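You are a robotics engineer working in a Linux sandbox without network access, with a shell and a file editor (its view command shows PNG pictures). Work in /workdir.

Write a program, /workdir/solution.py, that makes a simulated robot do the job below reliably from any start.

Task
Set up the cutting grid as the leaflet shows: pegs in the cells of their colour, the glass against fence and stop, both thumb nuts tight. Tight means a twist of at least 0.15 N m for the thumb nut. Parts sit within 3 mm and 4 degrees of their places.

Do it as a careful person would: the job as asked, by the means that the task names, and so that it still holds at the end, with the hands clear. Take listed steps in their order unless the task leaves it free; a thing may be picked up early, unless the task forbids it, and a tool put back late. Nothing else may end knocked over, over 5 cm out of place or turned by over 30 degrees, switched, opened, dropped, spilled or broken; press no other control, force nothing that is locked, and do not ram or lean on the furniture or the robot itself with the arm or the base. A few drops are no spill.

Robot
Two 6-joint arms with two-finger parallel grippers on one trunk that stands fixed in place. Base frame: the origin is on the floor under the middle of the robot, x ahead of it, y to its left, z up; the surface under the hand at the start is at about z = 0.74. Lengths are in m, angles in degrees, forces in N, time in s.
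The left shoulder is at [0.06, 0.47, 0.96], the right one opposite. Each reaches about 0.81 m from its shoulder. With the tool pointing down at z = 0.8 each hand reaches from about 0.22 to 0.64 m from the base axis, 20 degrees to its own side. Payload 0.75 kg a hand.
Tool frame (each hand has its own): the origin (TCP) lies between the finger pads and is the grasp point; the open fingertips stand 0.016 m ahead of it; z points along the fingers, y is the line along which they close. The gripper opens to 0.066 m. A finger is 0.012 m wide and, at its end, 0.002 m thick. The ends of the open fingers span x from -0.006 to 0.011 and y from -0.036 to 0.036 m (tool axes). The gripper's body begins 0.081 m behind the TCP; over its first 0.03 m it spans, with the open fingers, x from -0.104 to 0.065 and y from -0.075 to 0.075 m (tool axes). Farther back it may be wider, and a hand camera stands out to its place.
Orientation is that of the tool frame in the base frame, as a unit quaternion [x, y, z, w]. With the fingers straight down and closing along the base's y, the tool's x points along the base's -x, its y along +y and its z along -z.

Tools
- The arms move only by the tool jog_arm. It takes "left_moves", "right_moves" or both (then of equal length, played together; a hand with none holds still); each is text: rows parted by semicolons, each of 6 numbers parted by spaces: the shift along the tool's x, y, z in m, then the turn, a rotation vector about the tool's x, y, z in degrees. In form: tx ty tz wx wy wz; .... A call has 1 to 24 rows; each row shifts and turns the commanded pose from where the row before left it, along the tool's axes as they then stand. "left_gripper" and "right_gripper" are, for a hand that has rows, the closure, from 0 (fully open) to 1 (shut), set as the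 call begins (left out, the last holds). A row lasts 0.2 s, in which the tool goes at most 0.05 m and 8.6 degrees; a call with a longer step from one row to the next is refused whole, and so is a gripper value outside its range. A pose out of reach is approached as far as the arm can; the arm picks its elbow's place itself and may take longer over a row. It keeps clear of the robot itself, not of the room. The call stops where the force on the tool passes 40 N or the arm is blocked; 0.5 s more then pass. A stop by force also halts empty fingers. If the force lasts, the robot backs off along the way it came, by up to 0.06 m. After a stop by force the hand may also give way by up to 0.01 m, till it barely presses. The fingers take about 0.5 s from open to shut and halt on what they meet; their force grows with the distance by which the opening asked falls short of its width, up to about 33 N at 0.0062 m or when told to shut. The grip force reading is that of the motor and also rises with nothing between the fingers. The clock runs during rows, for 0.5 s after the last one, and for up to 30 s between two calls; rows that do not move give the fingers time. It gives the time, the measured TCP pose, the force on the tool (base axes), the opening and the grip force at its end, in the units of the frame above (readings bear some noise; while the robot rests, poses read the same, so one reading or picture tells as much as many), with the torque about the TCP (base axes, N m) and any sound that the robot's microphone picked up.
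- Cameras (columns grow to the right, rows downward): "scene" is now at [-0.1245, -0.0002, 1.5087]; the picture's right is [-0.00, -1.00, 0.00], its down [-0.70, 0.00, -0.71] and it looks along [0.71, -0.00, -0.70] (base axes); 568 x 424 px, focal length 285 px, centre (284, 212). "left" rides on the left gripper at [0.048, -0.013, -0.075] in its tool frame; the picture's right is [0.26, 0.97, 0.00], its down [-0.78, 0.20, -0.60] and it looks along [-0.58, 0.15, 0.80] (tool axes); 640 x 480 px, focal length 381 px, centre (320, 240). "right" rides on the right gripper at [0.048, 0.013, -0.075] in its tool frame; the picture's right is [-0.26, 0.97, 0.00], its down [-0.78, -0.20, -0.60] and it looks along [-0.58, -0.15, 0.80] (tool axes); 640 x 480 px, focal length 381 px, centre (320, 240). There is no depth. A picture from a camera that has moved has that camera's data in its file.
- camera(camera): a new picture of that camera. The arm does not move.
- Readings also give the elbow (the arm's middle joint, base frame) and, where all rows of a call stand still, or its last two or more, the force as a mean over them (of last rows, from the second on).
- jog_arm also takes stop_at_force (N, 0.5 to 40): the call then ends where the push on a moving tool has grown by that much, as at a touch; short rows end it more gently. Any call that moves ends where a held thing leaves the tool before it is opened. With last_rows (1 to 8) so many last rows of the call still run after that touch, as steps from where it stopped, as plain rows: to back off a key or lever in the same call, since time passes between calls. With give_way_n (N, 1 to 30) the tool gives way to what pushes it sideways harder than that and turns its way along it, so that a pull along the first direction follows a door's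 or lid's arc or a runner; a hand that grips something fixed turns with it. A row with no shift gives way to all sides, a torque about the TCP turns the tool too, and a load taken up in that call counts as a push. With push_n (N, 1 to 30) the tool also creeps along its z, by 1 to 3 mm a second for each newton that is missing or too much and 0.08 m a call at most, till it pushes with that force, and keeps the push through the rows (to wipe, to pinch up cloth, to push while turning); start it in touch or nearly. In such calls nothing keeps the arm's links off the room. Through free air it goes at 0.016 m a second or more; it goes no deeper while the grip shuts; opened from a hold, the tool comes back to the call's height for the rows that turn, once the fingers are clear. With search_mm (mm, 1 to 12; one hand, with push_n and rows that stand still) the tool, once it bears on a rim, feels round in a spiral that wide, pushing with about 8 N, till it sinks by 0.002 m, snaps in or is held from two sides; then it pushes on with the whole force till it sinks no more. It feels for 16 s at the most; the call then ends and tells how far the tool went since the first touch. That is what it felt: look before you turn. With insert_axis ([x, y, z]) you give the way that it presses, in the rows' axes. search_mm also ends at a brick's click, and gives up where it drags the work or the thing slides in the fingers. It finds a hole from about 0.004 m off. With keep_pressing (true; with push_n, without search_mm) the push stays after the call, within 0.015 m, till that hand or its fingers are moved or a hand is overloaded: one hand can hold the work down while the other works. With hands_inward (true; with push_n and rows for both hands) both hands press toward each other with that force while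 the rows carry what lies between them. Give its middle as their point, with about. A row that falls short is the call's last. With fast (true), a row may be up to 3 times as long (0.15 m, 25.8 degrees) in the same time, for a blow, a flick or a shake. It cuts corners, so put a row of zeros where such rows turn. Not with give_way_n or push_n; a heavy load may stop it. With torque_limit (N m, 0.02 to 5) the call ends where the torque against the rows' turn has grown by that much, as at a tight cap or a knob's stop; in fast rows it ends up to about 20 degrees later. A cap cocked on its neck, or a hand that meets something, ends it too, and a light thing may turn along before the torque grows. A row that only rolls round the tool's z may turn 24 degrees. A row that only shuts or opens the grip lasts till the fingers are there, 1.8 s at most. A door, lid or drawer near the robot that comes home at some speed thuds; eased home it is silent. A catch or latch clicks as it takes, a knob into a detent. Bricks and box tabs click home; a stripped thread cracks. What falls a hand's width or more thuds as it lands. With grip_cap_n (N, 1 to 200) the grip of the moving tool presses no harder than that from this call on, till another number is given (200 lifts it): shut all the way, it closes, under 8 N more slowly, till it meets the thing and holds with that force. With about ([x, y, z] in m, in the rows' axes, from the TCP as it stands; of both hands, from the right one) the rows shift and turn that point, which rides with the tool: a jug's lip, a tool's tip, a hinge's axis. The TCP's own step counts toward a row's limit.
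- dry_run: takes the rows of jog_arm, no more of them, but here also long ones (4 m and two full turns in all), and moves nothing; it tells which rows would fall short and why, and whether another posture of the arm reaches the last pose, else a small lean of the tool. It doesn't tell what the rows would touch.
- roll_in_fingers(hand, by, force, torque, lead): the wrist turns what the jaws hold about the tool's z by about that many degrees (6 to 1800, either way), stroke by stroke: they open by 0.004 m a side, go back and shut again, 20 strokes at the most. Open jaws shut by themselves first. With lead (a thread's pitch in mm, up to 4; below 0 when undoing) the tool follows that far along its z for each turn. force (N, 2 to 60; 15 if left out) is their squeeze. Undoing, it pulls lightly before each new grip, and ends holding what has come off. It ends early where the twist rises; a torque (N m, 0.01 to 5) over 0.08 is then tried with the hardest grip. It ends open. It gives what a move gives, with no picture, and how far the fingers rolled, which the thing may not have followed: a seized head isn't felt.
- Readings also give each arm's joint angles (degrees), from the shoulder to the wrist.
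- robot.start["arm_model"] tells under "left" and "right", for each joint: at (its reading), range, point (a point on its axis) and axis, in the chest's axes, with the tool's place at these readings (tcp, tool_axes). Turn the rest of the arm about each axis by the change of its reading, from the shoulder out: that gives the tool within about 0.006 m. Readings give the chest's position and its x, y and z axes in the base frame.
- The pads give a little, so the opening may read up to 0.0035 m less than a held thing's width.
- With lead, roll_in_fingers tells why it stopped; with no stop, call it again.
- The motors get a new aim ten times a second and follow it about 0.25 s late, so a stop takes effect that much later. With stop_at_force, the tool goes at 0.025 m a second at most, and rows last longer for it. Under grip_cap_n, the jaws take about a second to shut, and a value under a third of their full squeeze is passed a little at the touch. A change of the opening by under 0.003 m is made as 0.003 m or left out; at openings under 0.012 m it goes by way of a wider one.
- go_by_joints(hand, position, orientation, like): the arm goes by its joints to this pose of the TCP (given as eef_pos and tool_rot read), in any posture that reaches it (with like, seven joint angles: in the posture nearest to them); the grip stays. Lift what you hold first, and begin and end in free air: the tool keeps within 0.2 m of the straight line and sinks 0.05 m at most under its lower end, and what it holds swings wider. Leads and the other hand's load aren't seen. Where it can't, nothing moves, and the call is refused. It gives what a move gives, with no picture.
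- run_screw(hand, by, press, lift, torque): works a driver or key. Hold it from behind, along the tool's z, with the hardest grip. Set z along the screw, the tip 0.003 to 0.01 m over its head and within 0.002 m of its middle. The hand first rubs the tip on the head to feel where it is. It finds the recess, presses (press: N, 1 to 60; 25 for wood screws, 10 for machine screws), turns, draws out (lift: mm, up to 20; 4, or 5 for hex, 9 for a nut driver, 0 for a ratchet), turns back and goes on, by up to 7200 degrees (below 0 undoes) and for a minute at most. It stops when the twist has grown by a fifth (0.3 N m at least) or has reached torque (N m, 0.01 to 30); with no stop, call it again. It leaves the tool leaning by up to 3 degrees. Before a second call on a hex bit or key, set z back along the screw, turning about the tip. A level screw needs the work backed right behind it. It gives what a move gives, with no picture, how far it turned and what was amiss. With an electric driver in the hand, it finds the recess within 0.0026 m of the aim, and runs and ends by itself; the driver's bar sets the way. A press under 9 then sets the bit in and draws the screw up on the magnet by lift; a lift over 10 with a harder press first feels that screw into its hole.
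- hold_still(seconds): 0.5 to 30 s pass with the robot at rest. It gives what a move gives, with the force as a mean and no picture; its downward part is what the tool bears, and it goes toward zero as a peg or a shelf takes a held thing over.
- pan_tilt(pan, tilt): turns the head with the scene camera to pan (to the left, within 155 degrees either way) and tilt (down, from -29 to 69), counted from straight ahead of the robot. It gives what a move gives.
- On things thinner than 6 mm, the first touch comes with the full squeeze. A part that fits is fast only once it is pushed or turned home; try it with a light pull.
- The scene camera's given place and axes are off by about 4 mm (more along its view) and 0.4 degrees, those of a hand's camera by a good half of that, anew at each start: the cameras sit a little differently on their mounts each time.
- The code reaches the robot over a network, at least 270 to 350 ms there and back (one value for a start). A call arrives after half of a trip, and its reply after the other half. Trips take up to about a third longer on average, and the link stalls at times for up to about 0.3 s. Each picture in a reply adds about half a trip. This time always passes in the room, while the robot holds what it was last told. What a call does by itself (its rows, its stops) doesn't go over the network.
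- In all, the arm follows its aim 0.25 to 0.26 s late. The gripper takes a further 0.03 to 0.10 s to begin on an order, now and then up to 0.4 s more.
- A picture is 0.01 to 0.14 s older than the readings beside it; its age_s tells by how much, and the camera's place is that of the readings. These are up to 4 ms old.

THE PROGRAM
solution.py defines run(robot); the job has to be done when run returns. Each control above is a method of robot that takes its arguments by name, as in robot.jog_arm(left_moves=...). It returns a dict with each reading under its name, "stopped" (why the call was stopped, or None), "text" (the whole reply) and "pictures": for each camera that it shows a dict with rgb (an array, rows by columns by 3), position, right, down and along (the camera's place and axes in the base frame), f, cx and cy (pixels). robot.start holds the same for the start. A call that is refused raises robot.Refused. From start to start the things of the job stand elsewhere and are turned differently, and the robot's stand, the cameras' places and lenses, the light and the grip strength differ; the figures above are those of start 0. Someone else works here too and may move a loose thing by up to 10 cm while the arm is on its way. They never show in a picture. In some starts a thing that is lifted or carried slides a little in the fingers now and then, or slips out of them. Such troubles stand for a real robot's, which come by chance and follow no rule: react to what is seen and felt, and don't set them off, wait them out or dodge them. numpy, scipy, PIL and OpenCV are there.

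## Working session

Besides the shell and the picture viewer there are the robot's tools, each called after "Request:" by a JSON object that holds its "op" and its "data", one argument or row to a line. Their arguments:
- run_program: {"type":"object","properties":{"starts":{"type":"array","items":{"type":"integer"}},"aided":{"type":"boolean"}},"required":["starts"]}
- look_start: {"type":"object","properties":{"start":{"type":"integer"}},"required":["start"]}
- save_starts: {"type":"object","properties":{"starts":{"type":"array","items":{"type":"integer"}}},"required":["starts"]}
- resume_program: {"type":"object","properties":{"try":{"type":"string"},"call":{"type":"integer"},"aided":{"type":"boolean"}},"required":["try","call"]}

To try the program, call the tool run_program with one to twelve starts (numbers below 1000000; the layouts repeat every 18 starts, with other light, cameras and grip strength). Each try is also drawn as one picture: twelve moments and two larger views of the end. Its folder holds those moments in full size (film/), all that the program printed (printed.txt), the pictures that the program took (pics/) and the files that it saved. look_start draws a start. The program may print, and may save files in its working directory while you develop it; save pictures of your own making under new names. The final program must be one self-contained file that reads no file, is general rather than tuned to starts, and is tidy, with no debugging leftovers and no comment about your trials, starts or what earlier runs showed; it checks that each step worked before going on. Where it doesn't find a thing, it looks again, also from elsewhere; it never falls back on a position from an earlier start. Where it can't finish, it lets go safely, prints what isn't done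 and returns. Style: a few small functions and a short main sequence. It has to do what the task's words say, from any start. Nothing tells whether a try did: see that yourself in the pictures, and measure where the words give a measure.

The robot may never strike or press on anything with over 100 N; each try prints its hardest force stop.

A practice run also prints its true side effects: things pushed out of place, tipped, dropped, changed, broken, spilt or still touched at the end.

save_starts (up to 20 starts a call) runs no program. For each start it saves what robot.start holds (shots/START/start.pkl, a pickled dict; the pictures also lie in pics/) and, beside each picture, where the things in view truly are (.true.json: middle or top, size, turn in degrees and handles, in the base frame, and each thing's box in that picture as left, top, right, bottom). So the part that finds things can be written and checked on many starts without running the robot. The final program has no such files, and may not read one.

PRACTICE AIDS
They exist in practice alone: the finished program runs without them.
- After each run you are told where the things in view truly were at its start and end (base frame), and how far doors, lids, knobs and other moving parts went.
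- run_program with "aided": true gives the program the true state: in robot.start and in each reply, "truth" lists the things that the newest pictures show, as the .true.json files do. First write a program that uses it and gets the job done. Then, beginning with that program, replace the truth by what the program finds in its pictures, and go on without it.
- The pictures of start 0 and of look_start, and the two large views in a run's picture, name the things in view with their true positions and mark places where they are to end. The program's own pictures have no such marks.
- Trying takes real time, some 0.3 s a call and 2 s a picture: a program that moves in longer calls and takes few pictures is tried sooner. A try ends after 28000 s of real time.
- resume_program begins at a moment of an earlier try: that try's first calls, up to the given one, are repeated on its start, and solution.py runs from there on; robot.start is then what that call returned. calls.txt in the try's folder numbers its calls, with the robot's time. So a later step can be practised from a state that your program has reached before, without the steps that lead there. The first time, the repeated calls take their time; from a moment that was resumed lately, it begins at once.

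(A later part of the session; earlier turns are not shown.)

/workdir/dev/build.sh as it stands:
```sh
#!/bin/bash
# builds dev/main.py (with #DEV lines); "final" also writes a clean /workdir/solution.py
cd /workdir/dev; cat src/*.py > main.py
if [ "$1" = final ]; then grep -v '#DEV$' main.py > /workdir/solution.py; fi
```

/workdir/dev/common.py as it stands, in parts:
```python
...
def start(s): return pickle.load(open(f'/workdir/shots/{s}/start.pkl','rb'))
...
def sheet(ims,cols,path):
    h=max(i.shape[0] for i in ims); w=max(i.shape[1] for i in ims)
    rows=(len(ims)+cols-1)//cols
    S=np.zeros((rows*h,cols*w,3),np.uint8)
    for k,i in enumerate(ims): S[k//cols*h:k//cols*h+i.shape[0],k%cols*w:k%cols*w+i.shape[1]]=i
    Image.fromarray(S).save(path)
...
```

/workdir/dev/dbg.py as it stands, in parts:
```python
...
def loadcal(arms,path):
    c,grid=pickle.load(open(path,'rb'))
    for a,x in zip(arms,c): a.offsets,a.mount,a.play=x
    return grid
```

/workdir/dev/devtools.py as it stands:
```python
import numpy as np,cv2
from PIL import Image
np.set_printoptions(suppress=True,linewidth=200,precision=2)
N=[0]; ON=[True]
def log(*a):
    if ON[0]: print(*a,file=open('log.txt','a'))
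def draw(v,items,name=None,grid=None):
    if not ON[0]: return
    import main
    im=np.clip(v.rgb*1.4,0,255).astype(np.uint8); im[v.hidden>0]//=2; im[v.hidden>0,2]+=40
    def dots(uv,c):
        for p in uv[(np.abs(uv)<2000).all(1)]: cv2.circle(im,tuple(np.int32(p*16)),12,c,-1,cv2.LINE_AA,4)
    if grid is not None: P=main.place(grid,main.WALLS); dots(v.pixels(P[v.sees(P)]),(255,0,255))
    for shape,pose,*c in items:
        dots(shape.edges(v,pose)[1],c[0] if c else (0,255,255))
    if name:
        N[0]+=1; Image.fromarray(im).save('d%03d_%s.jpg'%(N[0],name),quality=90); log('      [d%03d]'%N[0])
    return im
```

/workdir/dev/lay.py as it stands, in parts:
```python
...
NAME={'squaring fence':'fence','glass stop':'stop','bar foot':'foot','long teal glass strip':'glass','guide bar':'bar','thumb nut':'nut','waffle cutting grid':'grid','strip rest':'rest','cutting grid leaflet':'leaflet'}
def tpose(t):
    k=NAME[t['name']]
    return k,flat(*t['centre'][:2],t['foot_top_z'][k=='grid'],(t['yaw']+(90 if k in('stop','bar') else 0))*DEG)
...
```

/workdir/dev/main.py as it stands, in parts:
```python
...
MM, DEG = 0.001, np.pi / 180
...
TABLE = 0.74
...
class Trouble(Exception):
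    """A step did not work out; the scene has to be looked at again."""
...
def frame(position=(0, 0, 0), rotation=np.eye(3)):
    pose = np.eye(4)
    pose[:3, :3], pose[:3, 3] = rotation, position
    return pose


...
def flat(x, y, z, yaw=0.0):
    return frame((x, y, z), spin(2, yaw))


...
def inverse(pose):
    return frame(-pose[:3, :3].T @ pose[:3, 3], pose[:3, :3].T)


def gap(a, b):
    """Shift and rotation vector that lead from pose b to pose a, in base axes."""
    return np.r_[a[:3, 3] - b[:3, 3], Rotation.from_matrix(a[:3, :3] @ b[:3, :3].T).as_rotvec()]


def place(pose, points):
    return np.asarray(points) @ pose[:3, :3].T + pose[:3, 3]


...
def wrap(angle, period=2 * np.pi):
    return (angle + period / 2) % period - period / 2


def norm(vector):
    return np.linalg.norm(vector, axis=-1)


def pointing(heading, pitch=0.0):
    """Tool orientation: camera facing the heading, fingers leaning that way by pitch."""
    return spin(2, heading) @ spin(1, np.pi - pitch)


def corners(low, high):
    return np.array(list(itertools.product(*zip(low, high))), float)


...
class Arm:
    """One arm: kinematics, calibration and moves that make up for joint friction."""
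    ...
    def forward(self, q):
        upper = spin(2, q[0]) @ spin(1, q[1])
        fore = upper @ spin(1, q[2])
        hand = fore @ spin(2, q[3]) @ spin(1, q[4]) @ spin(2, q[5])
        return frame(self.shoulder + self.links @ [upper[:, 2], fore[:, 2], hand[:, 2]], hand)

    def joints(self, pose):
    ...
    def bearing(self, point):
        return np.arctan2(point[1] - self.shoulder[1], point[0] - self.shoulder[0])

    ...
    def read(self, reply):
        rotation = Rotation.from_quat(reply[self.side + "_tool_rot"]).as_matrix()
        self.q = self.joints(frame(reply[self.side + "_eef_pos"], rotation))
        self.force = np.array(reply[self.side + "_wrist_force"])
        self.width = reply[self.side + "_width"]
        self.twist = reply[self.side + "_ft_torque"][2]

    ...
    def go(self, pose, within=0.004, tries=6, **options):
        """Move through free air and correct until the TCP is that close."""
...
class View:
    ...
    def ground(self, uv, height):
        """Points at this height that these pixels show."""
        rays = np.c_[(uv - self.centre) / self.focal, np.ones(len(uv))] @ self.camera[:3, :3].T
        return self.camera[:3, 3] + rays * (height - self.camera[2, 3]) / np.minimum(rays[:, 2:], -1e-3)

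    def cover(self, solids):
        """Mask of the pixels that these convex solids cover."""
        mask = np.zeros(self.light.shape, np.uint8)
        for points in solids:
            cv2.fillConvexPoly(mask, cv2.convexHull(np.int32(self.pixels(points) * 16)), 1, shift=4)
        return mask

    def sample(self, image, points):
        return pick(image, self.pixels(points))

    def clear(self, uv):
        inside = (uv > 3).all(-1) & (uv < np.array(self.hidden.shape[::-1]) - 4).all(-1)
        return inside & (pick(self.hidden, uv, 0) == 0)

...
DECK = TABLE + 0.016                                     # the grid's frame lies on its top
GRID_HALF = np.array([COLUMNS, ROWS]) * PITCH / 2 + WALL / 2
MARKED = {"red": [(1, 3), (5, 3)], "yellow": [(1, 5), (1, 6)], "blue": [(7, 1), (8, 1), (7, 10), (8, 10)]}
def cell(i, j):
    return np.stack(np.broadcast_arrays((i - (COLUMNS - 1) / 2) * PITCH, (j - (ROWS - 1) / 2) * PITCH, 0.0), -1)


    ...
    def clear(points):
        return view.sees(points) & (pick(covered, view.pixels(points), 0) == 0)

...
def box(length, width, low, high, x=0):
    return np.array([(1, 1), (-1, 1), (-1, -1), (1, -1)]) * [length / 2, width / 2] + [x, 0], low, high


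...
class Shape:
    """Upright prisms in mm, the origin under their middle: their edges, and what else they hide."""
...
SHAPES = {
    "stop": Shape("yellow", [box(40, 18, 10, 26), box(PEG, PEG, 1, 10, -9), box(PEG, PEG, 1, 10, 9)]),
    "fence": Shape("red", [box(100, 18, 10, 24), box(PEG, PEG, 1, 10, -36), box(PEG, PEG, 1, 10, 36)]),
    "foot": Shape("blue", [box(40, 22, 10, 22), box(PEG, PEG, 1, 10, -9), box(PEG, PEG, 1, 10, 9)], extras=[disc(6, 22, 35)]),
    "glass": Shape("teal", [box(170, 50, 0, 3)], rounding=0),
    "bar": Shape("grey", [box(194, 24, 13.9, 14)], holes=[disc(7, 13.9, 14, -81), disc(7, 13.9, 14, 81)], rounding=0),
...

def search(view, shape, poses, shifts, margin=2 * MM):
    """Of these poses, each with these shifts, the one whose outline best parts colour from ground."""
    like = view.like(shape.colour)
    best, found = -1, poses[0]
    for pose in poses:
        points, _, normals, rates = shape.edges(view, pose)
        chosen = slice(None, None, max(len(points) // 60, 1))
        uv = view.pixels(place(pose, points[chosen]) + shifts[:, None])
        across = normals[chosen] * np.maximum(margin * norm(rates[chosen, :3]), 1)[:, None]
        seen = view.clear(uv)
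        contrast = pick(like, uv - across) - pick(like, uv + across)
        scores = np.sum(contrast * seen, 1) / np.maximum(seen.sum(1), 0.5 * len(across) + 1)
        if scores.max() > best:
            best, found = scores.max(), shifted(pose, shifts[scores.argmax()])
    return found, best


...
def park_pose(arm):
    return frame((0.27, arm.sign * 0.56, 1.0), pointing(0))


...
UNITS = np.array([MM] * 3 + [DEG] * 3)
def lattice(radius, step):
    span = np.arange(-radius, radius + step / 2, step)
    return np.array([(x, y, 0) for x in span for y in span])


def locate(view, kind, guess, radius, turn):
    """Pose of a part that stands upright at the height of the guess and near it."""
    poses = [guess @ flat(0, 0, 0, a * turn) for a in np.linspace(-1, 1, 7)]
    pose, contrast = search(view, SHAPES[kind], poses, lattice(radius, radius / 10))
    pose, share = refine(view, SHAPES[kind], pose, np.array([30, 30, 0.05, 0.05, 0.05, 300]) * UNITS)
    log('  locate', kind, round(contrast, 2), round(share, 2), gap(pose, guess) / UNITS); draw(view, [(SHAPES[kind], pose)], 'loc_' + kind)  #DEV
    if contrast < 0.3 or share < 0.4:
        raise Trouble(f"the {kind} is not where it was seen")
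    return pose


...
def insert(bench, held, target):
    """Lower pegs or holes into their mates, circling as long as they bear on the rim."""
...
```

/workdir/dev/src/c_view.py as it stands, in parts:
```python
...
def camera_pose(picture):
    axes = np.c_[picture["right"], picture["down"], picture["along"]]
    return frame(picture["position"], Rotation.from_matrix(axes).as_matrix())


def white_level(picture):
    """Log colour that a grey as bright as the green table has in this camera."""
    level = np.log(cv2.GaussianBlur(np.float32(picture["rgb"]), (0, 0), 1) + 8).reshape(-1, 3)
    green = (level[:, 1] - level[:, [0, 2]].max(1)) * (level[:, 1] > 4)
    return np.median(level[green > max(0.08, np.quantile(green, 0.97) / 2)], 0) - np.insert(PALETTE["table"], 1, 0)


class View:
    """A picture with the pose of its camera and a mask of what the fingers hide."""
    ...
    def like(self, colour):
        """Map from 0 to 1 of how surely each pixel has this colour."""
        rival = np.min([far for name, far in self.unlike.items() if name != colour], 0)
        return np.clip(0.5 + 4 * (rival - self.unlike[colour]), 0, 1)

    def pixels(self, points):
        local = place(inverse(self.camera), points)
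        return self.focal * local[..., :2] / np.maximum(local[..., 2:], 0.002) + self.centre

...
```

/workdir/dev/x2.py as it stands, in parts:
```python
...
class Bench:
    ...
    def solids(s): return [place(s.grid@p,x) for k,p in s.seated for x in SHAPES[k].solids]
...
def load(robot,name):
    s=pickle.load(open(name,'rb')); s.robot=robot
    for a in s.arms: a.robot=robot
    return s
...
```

```bash
cd /workdir/dev; cat > t23.py <<'E'
from lay import *
ims=[]
for s in (22,27):
    pic,T,_=pickle.load(open(f'../runs/041_start{s}/survey.pkl','rb'))
    v=View(pic,camera_pose(pic),white_level(pic))
    c=v.pixels(np.array([.45,-.1,TABLE])).astype(int); sl=np.s_[c[1]-70:c[1]+60,c[0]-70:c[0]+140]
    up=lambda a:cv2.resize(np.uint8(np.clip(a[sl],0,255)),None,fx=3,fy=3,interpolation=cv2.INTER_NEAREST)
    ims+=[up(v.rgb*1.4),up(np.dstack([v.like('grey'),v.like('table'),v.like('blue')])*255),up(np.dstack([v.light]*3)*100+128)]
    for t in T:
        if t['name'] in('thumb nut','guide bar'):
            u=v.pixels(np.array(t['centre'])).astype(int); w=np.s_[u[1]-4:u[1]+5,u[0]-4:u[0]+5]; print(t['name'],np.quantile(v.light[w],[.1,.3,.7,.9]))
sheet(ims,3,'v.png')
E
python t23.py
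```

```text
guide bar [-0.2  -0.16  0.21  0.24]
thumb nut [-0.89 -0.73 -0.32 -0.21]
thumb nut [-0.92 -0.77 -0.17 -0.14]
guide bar [-0.5  -0.29  0.28  0.29]
thumb nut [-0.9  -0.72 -0.26 -0.2 ]
thumb nut [-1.   -0.74 -0.26 -0.22]
```

View /workdir/dev/v.png

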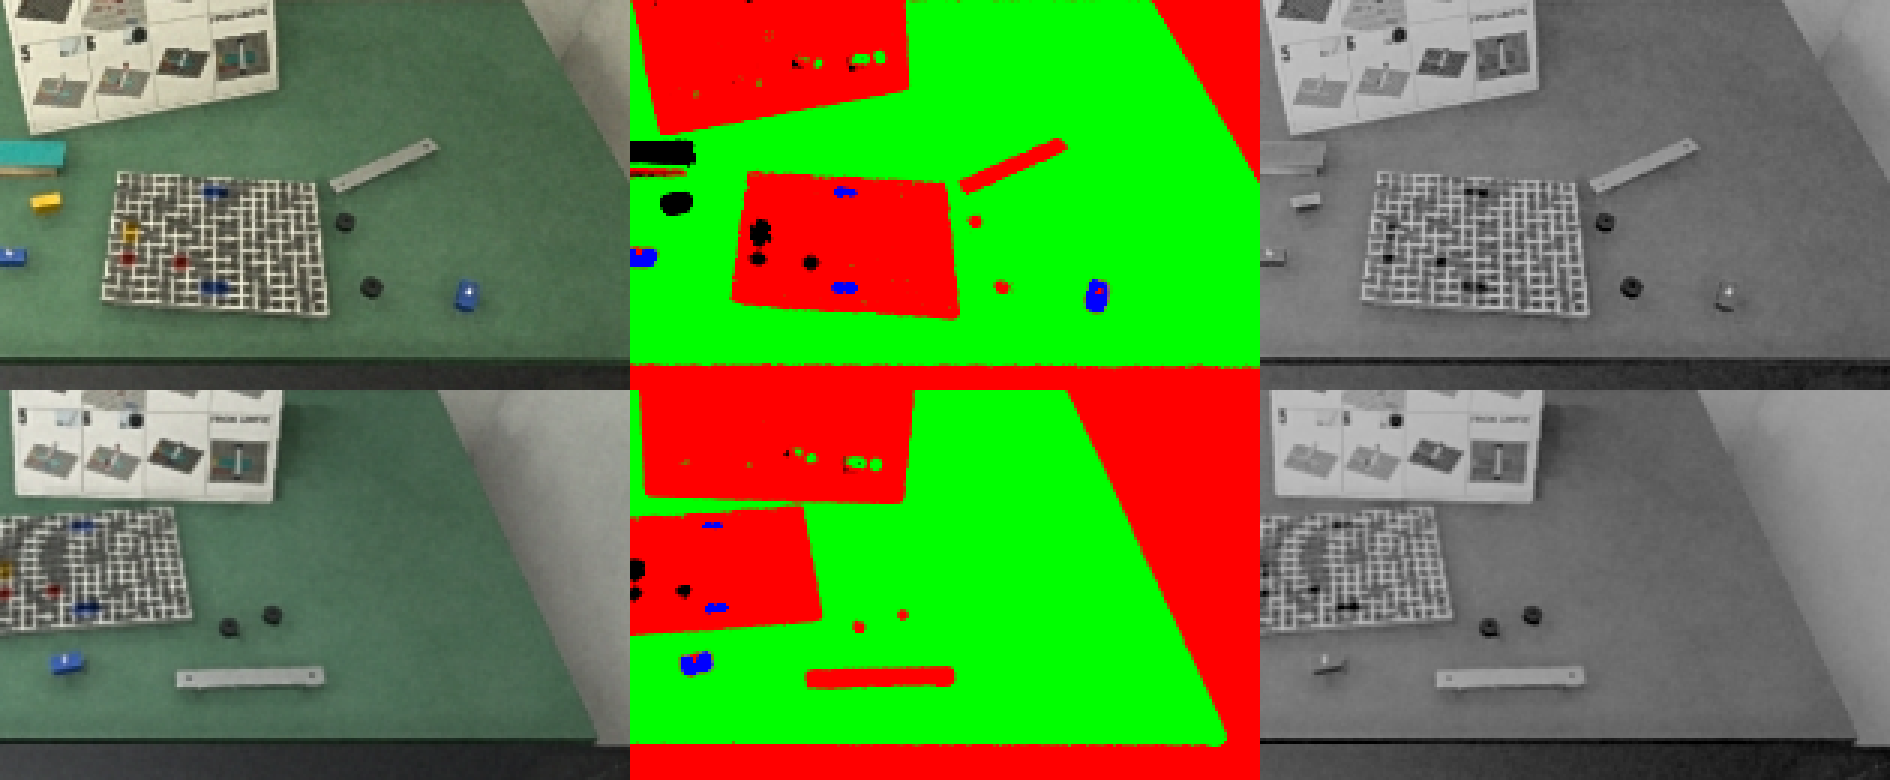

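```bash
cd /workdir/dev; python - <<'E'
p='src/e_parts.py'; s=open(p).read()
s=s.replace('''def search(view, shape, poses, shifts, margin=2 * MM):
    """Of these poses, each with these shifts, the one whose outline best parts colour from ground."""
    like = view.like(shape.colour)
''','''def search(view, shape, like, poses, shifts, margin=2 * MM):
    """Of these poses, each with these shifts, the one whose outline best parts like from unlike."""
''')
open(p,'w').write(s)
p='src/g_hand.py'; s=open(p).read()
s=s.replace("search(view, SHAPES[kind], poses,","search(view, SHAPES[kind], view.like(SHAPES[kind].colour), poses,")
open(p,'w').write(s)
E
cat > src/j_scene.py <<'E'
# ---------------------------------------------------------------- the table as the head sees it

GRID = Shape("grey", [box(*2 * GRID_HALF / MM, -16, 0)], rounding=0)
REST = TABLE + 0.018                                     # where the glass lies at first


def on_grid(grid, point):
    return bool((np.abs(place(inverse(grid), point)[:2]) < GRID_HALF).all())


def find_grid(view):
    """The grid by its outline, turned as its coloured cells say."""
    like, shifts = 1 - view.like("table"), lattice(0.36, 0.012)
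    pose, contrast = search(view, GRID, like, [flat(0.44, 0, DECK, yaw * DEG) for yaw in range(0, 180, 6)],
                            shifts[np.abs(shifts[:, 0]) < 0.18], 0.014)
    if contrast < 0.6:
        raise Trouble("the grid is not in sight")
    pose, _ = search(view, GRID, like, [pose @ flat(0, 0, 0, yaw * DEG) for yaw in range(-4, 5)],
                     lattice(0.012, 0.002), 0.004)

    def unlikeness(grid):
        return sum(view.sample(view.unlike[colour], place(grid, cell(*ij) + lattice(0.008, 0.004))).min()
                   for colour in ("red", "yellow") for ij in MARKED[colour])

    return min(pose, pose @ flat(0, 0, 0, np.pi), key=unlikeness)


def likeness(view, kind):
    """Map of how much each pixel of the head's picture looks like this kind of part."""
    if kind == "nut":
        dark = -cv2.morphologyEx(view.light, cv2.MORPH_CLOSE, np.ones((3, 3)))
        return np.clip(4 * dark - 1.3, 0, 1) * np.clip(view.like("grey") + view.like("table"), 0, 1)
    if kind == "bar":
        return view.like("grey") * np.clip(4 * cv2.morphologyEx(view.light, cv2.MORPH_OPEN, np.ones((3, 3))) + 0.8, 0, 1)
    return view.like(SHAPES[kind].colour)


def find_parts(view, kind, allowed, grid):
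    """Poses of the parts of this kind among the allowed pixels, the clearest first."""
    shape, like, found = SHAPES[kind], likeness(view, kind) * allowed, []
    _, _, stats, centres = cv2.connectedComponentsWithStats(np.uint8(like > 0.5))
    for area, uv in zip(stats[1:, cv2.CC_STAT_AREA], centres[1:, None]):
        height = DECK if on_grid(grid, view.ground(uv, DECK)[0]) else REST if kind == "glass" else TABLE
        guess = flat(*view.ground(uv, height + 0.7 * shape.size[2])[0, :2], height)
        if 0.25 < area / view.cover([place(guess, solid) for solid in shape.solids]).sum() < 3:
            poses = [guess @ flat(0, 0, 0, yaw * DEG) for yaw in range(0, 1 if kind == "nut" else 180, 6)]
            pose, contrast = search(view, shape, like, poses, lattice(0.012, 0.002), 0.003)
            found.append((contrast + 0.3 * (height != DECK), pose))
    log('  scene', kind, [(p[:2, 3].round(3), round(float(c), 2)) for c, p in found])  #DEV
    return [pose for score, pose in sorted(found, key=lambda f: -f[0]) if score > 0.5]
E
./build.sh
cat > t22.py <<'E'
import time,devtools,glob,sys
from lay import *
import main
L=[]; main.log=lambda *a:L.append(a)
def test(pic,T,name):
    t0=time.time(); L.clear()
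    v=View(pic,camera_pose(pic),white_level(pic)); g=find_grid(v)
    tg=[p for k,p in T if k=='grid'][0]
    out=[name,'grid',(gap(g,tg)/UNITS)[[0,1,5]].round(0)]
    off=gap(g,tg)[:3]
    other=np.uint8(v.like('table')<.5); k=int(v.focal*.075)|1
    big=cv2.morphologyEx(cv2.morphologyEx(other,cv2.MORPH_CLOSE,np.ones((3,3))),cv2.MORPH_OPEN,cv2.getStructuringElement(cv2.MORPH_ELLIPSE,(k,k)))
    marks=v.cover([place(g,cell(*ij)+corners((-.01,-.01,-.004),(.01,.01,0))) for c in MARKED.values() for ij in c])
    allowed=((cv2.dilate(big,np.ones((3,3)))==0)|(v.cover([place(g,GRID.solids[0])])>0))&(marks==0)
    for kind in SHAPES:
        F=find_parts(v,kind,allowed,g); TT=[p for k,p in T if k==kind]
        for p in TT:
            e=min([gap(f,p)-np.r_[off,0,0,0] for f in F[:len(TT)]],key=lambda e:norm(e[:2]),default=np.ones(6))
            ya=abs(wrap(e[5],np.pi))/DEG*(kind!='nut')
            if norm(e[:2])>.009 or ya>15: out.append('%s %.0f/%.0f'%(kind,norm(e[:2])/MM,ya))
        cs=sorted([c for p,c in L[-1][2]])[::-1]+[0,0,0]
        out.append('%.2f/%.2f'%(cs[len(TT)-1],cs[len(TT)]))
        if cs[len(TT)]>.45: out.append(str(L[-1][2]))
    print(*out)
if __name__=='__main__':
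  for s in range(18,30):
    pic,T,_=pickle.load(open(f'../runs/041_start{s}/survey.pkl','rb')); test(pic,[tpose(t) for t in T if t['name'] in NAME],s)
E
python t22.py
```

```text
18 grid [-2.  5.  1.] 0.96/0.00 1.00/0.00 1.05/0.00 1.19/0.00 1.06/0.58 [(array([ 0.71, -0.08]), 0.58), (array([ 0.46, -0.3 ]), 1.06), (array([0.33, 0.11]), 0.37)] 1.02/0.56 [(array([ 0.59, -0.14]), 1.02), (array([ 0.53, -0.14]), 1.04), (array([0.46, 0.39]), 0.56), (array([0.27, 0.4 ]), 0.52)]
19 grid [4. 2. 1.] 1.06/0.00 1.06/0.00 1.04/0.00 1.09/0.00 1.08/0.00 1.01/0.53 [(array([ 0.6 , -0.12]), 1.04), (array([ 0.39, -0.1 ]), 1.01), (array([0.33, 0.29]), 0.53)]
20 grid [-9. -1. -0.] 1.06/0.00 1.08/0.00 1.07/0.00 1.05/0.00 0.95/0.57 [(array([ 0.68, -0.13]), 0.57), (array([ 0.58, -0.3 ]), 0.95)] 1.02/0.63 [(array([ 0.61, -0.34]), 0.52), (array([ 0.51, -0.29]), 0.57), (array([0.51, 0.27]), 0.63), (array([ 0.49, -0.17]), 1.04), (array([ 0.34, -0.21]), 1.02)]
21 grid [15. -9.  0.] stop 7/15 0.94/0.00 1.08/0.00 foot 10/12 1.06/0.00 1.11/0.00 1.14/0.00 1.02/0.73 [(array([0.6 , 0.31]), 0.73), (array([ 0.47, -0.28]), 1.06), (array([ 0.28, -0.05]), 1.02)]
22 grid [-6. -2. -0.] 1.01/0.00 1.00/0.00 1.09/0.00 1.16/0.00 1.03/0.52 [(array([ 0.73, -0.21]), 0.52), (array([ 0.53, -0.36]), 1.03)] 1.00/0.61 [(array([0.43, 0.31]), 0.61), (array([ 0.42, -0.28]), 1.0), (array([ 0.32, -0.3 ]), 1.0)]
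23 grid [ 4. -5.  1.] 1.05/0.00 1.06/0.00 1.08/0.00 1.09/0.00 1.13/0.00 1.03/0.73 [(array([0.64, 0.07]), 0.54), (array([0.58, 0.21]), 0.73), (array([ 0.5 , -0.23]), 1.03), (array([ 0.47, -0.33]), 1.05)]
24 grid [ 1. -4. -0.] 1.05/0.00 1.01/0.00 0.98/0.00 1.18/0.00 0.98/0.59 [(array([ 0.72, -0.07]), 0.59), (array([ 0.48, -0.32]), 0.98)] 1.04/0.59 [(array([ 0.59, -0.04]), 1.05), (array([0.46, 0.34]), 0.59), (array([ 0.33, -0.22]), 1.04), (array([0.28, 0.31]), 0.54), (array([0.21, 0.59]), 0.43), (array([ 0.21, -0.31]), 0.49)]
25 grid [ 5.  4. -1.] 1.07/0.00 0.94/0.00 1.07/0.00 1.18/0.00 0.96/0.52 [(array([0.75, 0.01]), 0.52), (array([ 0.62, -0.27]), 0.96)] 1.03/0.65 [(array([ 0.89, -0.06]), 0.65), (array([ 0.62, -0.17]), 1.03), (array([0.56, 0.3 ]), 0.62), (array([ 0.44, -0.11]), 1.03), (array([0.38, 0.4 ]), 0.59), (array([0.21, 0.39]), 0.43), (array([0.21, 0.14]), 0.4), (array([0.22, 0.73]), 0.5)]
26 grid [ 5. -1. -1.] 1.00/0.00 0.98/0.00 1.07/0.00 1.09/0.00 1.14/0.47 [(array([ 0.75, -0.09]), 0.47), (array([ 0.64, -0.24]), 1.14)] 1.04/0.57 [(array([ 0.94, -0.14]), 0.57), (array([ 0.82, -0.13]), 0.49), (array([ 0.67, -0.31]), 0.55), (array([ 0.59, -0.1 ]), 1.08), (array([0.54, 0.27]), 0.57), (array([0.35, 0.37]), 0.54), (array([ 0.34, -0.1 ]), 1.04)]
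27 grid [10.  6.  1.] 1.10/0.00 1.02/0.00 1.10/0.00 1.07/0.00 1.11/0.48 [(array([ 0.68, -0.19]), 0.48), (array([ 0.32, -0.14]), 1.11)] 1.02/0.65 [(array([0.63, 0.28]), 0.59), (array([0.45, 0.34]), 0.65), (array([ 0.42, -0.18]), 1.03), (array([ 0.4 , -0.12]), 1.02), (array([0.22, 0.54]), 0.46), (array([0.22, 0.44]), 0.48), (array([0.22, 0.24]), 0.42)]
28 grid [14. -1. -0.] 1.09/0.00 1.01/0.00 1.08/0.00 1.15/0.00 1.09/0.55 [(array([ 0.72, -0.3 ]), 0.55), (array([0.57, 0.01]), 0.32), (array([ 0.52, -0.1 ]), 0.18), (array([0.46, 0.01]), 0.26), (array([ 0.5 , -0.31]), 1.09)] 1.05/0.56 [(array([ 0.84, -0.36]), 0.56), (array([ 0.68, -0.37]), 1.06), (array([ 0.35, -0.3 ]), 1.05), (array([0.22, 0.43]), 0.49), (array([0.23, 0.13]), 0.46), (array([ 0.22, -0.44]), 0.49)]
29 grid [-9. -3. -0.] 1.08/0.00 0.98/0.00 1.14/0.00 1.08/0.00 1.08/0.50 [(array([ 0.69, -0.01]), 0.5), (array([ 0.65, -0.24]), 1.08)] 1.04/0.00
```

```bash
cd /workdir; sed -i 's/found.append((contrast + 0.3 \* (height != DECK), pose))/found += [(contrast + (height != DECK), pose)] * int(contrast > 0.5)/; s/ key=lambda f: -f\[0\]) if score > 0.5\]/ key=lambda f: -f[0])]/; s/for score, pose in sorted/for _, pose in sorted/' dev/src/j_scene.py; dev/build.sh; cat > solution.py <<'E'
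import sys; sys.path.insert(0,'/workdir/dev')
from dbg import *
from devtools import log
import re
def run(robot):
    arms=[Arm(robot,k) for k in('left','right')]
    for a in arms: a.go(park_pose(a),within=1)
    a=arms[1]; first=True
    for y in (0.0,-.12,-.3):
      for z in (.77,.80):
        out=[]
        for q6 in (-150,-100,-50,0,50,100,150):
            h=a.bearing((.25,y))-q6*DEG
            a0=a.forward(a.aim); P=[a0]+[frame((x,y,z),pointing(h)) for x in np.arange(.30,.175,-.01)]
            st=[gap(inverse(p)@q,np.eye(4)) for p,q in zip(P,P[1:])]
            r=robot.dry_run(right_moves=';'.join(' '.join('%.6f'%v for v in(*s[:3],*s[3:]/DEG)) for s in st))
            t=r['text']
            if first: log(t[:900]); first=False
            out.append(t[:150])
        log(y,z,*out,sep='\n')
E
```

```text
(no output)
```

Request:
{"op": "run_program", "data": {
  "starts": [4],
  "aided": true
}}

```text
start 4: the program crashed; ended at 14 s after 10 calls; force stops 0; side effects: none; picture: runs/042_start4/film.png
truly, at the start (base frame, m): waffle cutting grid middle [0.402, -0.096, 0.748], turned -94.0 degrees; squaring fence middle [0.443, 0.325, 0.752], turned 139.0 degrees; glass stop middle [0.46, 0.143, 0.753], turned -167.0 degrees; bar foot middle [0.37, 0.182, 0.757], turned -91.0 degrees; bar foot middle [0.31, -0.416, 0.757], turned -27.0 degrees; long teal glass strip middle [0.556, 0.21, 0.759], turned -90.0 degrees; guide bar middle [0.54, -0.361, 0.747], turned 28.0 degrees; thumb nut middle [0.433, -0.283, 0.748], turned -176.0 degrees; thumb nut middle [0.326, -0.297, 0.748], turned 140.0 degrees; strip rest middle [0.556, 0.21, 0.749], turned -90.0 degrees
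truly, at the end (base frame, m): waffle cutting grid middle [0.402, -0.096, 0.748], turned -94.0 degrees; squaring fence middle [0.443, 0.325, 0.752], turned 139.0 degrees; glass stop middle [0.46, 0.143, 0.753], turned -167.0 degrees; bar foot middle [0.37, 0.182, 0.757], turned -91.0 degrees; bar foot middle [0.31, -0.416, 0.757], turned -27.0 degrees; long teal glass strip middle [0.556, 0.21, 0.759], turned -90.0 degrees; guide bar middle [0.54, -0.361, 0.747], turned 28.0 degrees; thumb nut middle [0.433, -0.283, 0.748], turned -176.0 degrees; thumb nut middle [0.326, -0.297, 0.748], turned 140.0 degrees
Traceback (most recent call last):
  File "solution.py", line 20, in run
    log(y,z,*out,sep='\n')
    ~~~^^^^^^^^^^^^^^^^^^^
TypeError: log() got an unexpected keyword argument 'sep'
```

```bash
cd /workdir; W=700 dev/lg 042 | head -20
```

```text
right hand would fall short: row 1, 2, 3, 4, 5, 6, 7, 8, 9, 10, 11, 12, 13 (row 1: joint 6 at its end (1 is at the shoulder); short by 0.105 m and 25.0 degrees; no clear posture reaches the last pose from here)
```

```bash
cd /workdir; cat > solution.py <<'E'
import sys; sys.path.insert(0,'/workdir/dev')
from dbg import *
from devtools import log
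import re
def run(robot):
    arms=[Arm(robot,k) for k in('left','right')]
    for a in arms: a.go(park_pose(a),within=1)
    a=arms[1]
    for y in (0.0,-.12,-.3):
        for q6 in (-140,-70,0,70,140):
            h=a.bearing((.25,y))-q6*DEG
            a.go(frame((.30,y,.83),pointing(h)),within=1)
            for z in (.77,.80):
                a0=a.forward(a.aim); P=[a0]+[frame((x,y,z),pointing(h)) for x in np.arange(.30,.175,-.01)]
                st=[gap(inverse(p)@q,np.eye(4)) for p,q in zip(P,P[1:])]
                t=robot.dry_run(right_moves=';'.join(' '.join('%.6f'%v for v in(*s[:3],*s[3:]/DEG)) for s in st))['text']
                m=re.search(r'row (\d+).*?\((.*)',t)
                log(y,q6,z,'x=%.2f'%(.31-.01*int(m[1])) if m else t[:40],m[2][:110] if m else '')
E
```

```text
(no output)
```

Request:
{"op": "run_program", "data": {
  "starts": [4],
  "aided": true
}}

```text
start 4: the program ran to its end; ended at 94 s after 51 calls; force stops 0; side effects: none; picture: runs/043_start4/film.png
truly, at the start (base frame, m): waffle cutting grid middle [0.402, -0.096, 0.748], turned -94.0 degrees; squaring fence middle [0.443, 0.325, 0.752], turned 139.0 degrees; glass stop middle [0.46, 0.143, 0.753], turned -167.0 degrees; bar foot middle [0.37, 0.182, 0.757], turned -91.0 degrees; bar foot middle [0.31, -0.416, 0.757], turned -27.0 degrees; long teal glass strip middle [0.556, 0.21, 0.759], turned -90.0 degrees; guide bar middle [0.54, -0.361, 0.747], turned 28.0 degrees; thumb nut middle [0.433, -0.283, 0.748], turned -176.0 degrees; thumb nut middle [0.326, -0.297, 0.748], turned 140.0 degrees; strip rest middle [0.556, 0.21, 0.749], turned -90.0 degrees
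truly, at the end (base frame, m): waffle cutting grid middle [0.402, -0.096, 0.748], turned -94.0 degrees; squaring fence middle [0.443, 0.325, 0.752], turned 139.0 degrees; glass stop middle [0.46, 0.143, 0.753], turned -167.0 degrees; bar foot middle [0.37, 0.182, 0.757], turned -91.0 degrees; bar foot middle [0.31, -0.416, 0.757], turned -27.0 degrees; long teal glass strip middle [0.556, 0.21, 0.759], turned -90.0 degrees; guide bar middle [0.54, -0.361, 0.747], turned 28.0 degrees; thumb nut middle [0.433, -0.283, 0.748], turned -176.0 degrees; thumb nut middle [0.326, -0.297, 0.748], turned 140.0 degrees
```

```bash
cd /workdir; W=140 dev/lg 043
```

```text
0.0 -140 0.77 x=0.22 row 9: the arm would meet the robot's body; short by 0.005 m and 0.0 degrees; no clear posture reaches the las
0.0 -140 0.8 x=0.21 row 10: the arm would meet the robot's body; short by 0.006 m and 0.0 degrees; no clear posture reaches the la
0.0 -70 0.77 x=0.23 row 8: the arm would meet the robot's body; short by 0.004 m and 0.0 degrees; no clear posture reaches the las
0.0 -70 0.8 x=0.22 row 9: the arm would meet the robot's body; short by 0.005 m and 0.0 degrees; no clear posture reaches the las
0.0 0 0.77 x=0.23 row 8: the arm would meet the robot's body; short by 0.01 m and 0.0 degrees; no clear posture reaches the last
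0.0 0 0.8 x=0.22 row 9: the arm would meet the robot's body; short by 0.01 m and 0.0 degrees; no clear posture reaches the last
0.0 70 0.77 x=0.20 row 11: the arm would meet the robot's body; short by 0.004 m and 0.0 degrees; no clear posture reaches the la
0.0 70 0.8 x=0.19 row 12: the arm would meet the robot's body; short by 0.004 m and 0.0 degrees; no clear posture reaches the la
0.0 140 0.77 x=0.23 row 8: the arm would meet the robot's body; short by 0.009 m and 0.0 degrees; no clear posture reaches the las
0.0 140 0.8 x=0.22 row 9: the arm would meet the robot's body; short by 0.01 m and 0.0 degrees; no clear posture reaches the last
-0.12 -140 0.77 x=0.21 row 10: the arm would meet the robot's body; short by 0.011 m and 0.0 degrees; no clear posture reaches the la
-0.12 -140 0.8 x=0.20 row 11: the arm would meet the robot's body; short by 0.01 m and 0.0 degrees; no clear posture reaches the las
-0.12 -70 0.77 x=0.23 row 8: the arm would meet the robot's body; short by 0.006 m and 0.0 degrees; no clear posture reaches the las
-0.12 -70 0.8 x=0.22 row 9: the arm would meet the robot's body; short by 0.009 m and 0.0 degrees; no clear posture reaches the las
-0.12 0 0.77 x=0.23 row 8: the arm would meet the robot's body; short by 0.01 m and 0.0 degrees; no clear posture reaches the last
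-0.12 0 0.8 x=0.22 row 9: the arm would meet the robot's body; short by 0.01 m and 0.0 degrees; no clear posture reaches the last
-0.12 70 0.77 x=0.20 row 11: the arm would meet the robot's body; short by 0.011 m and 0.0 degrees; no clear posture reaches the la
-0.12 70 0.8 x=0.19 row 12: the arm would meet the robot's body; short by 0.01 m and 0.0 degrees; no clear posture reaches the las
-0.12 140 0.77 x=0.23 row 8: the arm would meet the robot's body; short by 0.009 m and 0.0 degrees; no clear posture reaches the las
-0.12 140 0.8 x=0.22 row 9: the arm would meet the robot's body; short by 0.01 m and 0.0 degrees; no clear posture reaches the last
-0.3 -140 0.77 x=0.20 row 11: the arm would meet the robot's body; short by 0.004 m and 0.0 degrees; no clear posture reaches the la
-0.3 -140 0.8 x=0.19 row 12: the arm would meet the robot's body; short by 0.006 m and 0.0 degrees; no clear posture reaches the la
-0.3 -70 0.77 x=0.23 row 8: the arm would meet the robot's body; short by 0.01 m and 0.0 degrees; no clear posture reaches the last
-0.3 -70 0.8 x=0.23 row 8: the arm would meet the robot's body; short by 0.004 m and 0.0 degrees; no clear posture reaches the las
-0.3 0 0.77 x=0.23 row 8: the arm would meet the robot's body; short by 0.005 m and 0.0 degrees; no clear posture reaches the las
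-0.3 0 0.8 x=0.22 row 9: the arm would meet the robot's body; short by 0.005 m and 0.0 degrees; no clear posture reaches the las
-0.3 70 0.77 x=0.22 row 9: the arm would meet the robot's body; short by 0.006 m and 0.0 degrees; no clear posture reaches the las
-0.3 70 0.8 x=0.21 row 10: the arm would meet the robot's body; short by 0.006 m and 0.0 degrees; no clear posture reaches the la
-0.3 140 0.77 x=0.23 row 8: the arm would meet the robot's body; short by 0.008 m and 0.0 degrees; no clear posture reaches the las
-0.3 140 0.8 x=0.22 row 9: the arm would meet the robot's body; short by 0.01 m and 0.0 degrees; no clear posture reaches the last
```

```bash
cd /workdir/dev; cat > t24.py <<'E'
from dbg import *
from common import start
for s in (0,4,5,12):
    class R: start=start(s)
    arms=[Arm(R,k) for k in('left','right')]; loadcal(arms,f'cal{s}.pkl')
    for a in arms:
        o=[]
        for p in ((.26,.1*a.sign,.77),(.43,.06*a.sign,.79)):
            P=frame(p,pointing(a.bearing(p))); q=a.joints(P); o+=[gap(a.forward(q-a.offsets),P)[:3]/MM,round(q[2]/DEG)]
        print(s,a.side,a.offsets/DEG,*o)
print(a.links,a.shoulder,R.start['arm_model']['left']['range'])
E
python t24.py
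```

```text
0 left [-0.76 -0.1  -0.13  0.38 -1.26 -0.07] [ 1.31  7.19 -1.12] 92 [ 0.84  8.08 -1.5 ] 48
0 right [ 0.84  0.56 -0.48 -3.43  1.09 -0.41] [-0.7   3.08  2.5 ] 92 [-0.16  4.23  3.34] 48
4 left [-0.92 -0.22  0.41  0.23 -1.07  5.59] [ 4.68  4.27 -0.08] 92 [ 4.5   7.05 -0.09] 48
4 right [-1.61 -0.26  0.12  1.97  3.9  -2.34] [-0.33 15.64 -0.97] 92 [ 1.81 16.49 -1.37] 48
5 left [ 1.15  0.25 -0.35 -0.61  3.31  2.64] [ -1.68 -12.06   0.86] 92 [ -0.01 -13.93   1.01] 48
5 right [ 0.69  0.29 -0.67  0.46 -0.46 -3.43] [ 2.79 -7.77 -0.29] 92 [ 3.08 -8.71 -0.42] 48
12 left [-0.45  0.41 -0.39  0.74 -0.51  1.46] [-0.24  3.54  1.58] 92 [-0.34  3.27  2.07] 48
12 right [ 0.13  0.27 -0.07 -0.99  0.04 -2.93] [-1.    1.15  1.7 ] 92 [-1.03  1.7   2.24] 48
[0.31 0.3  0.2 ] [ 0.06 -0.47  0.96] [[-175.0, 175.0], [-104.0, 70.0], [0.0, 0.0], [2.0, 178.0], [-175.0, 175.0], [-105.0, 126.0], [-175.0, 175.0]]
```

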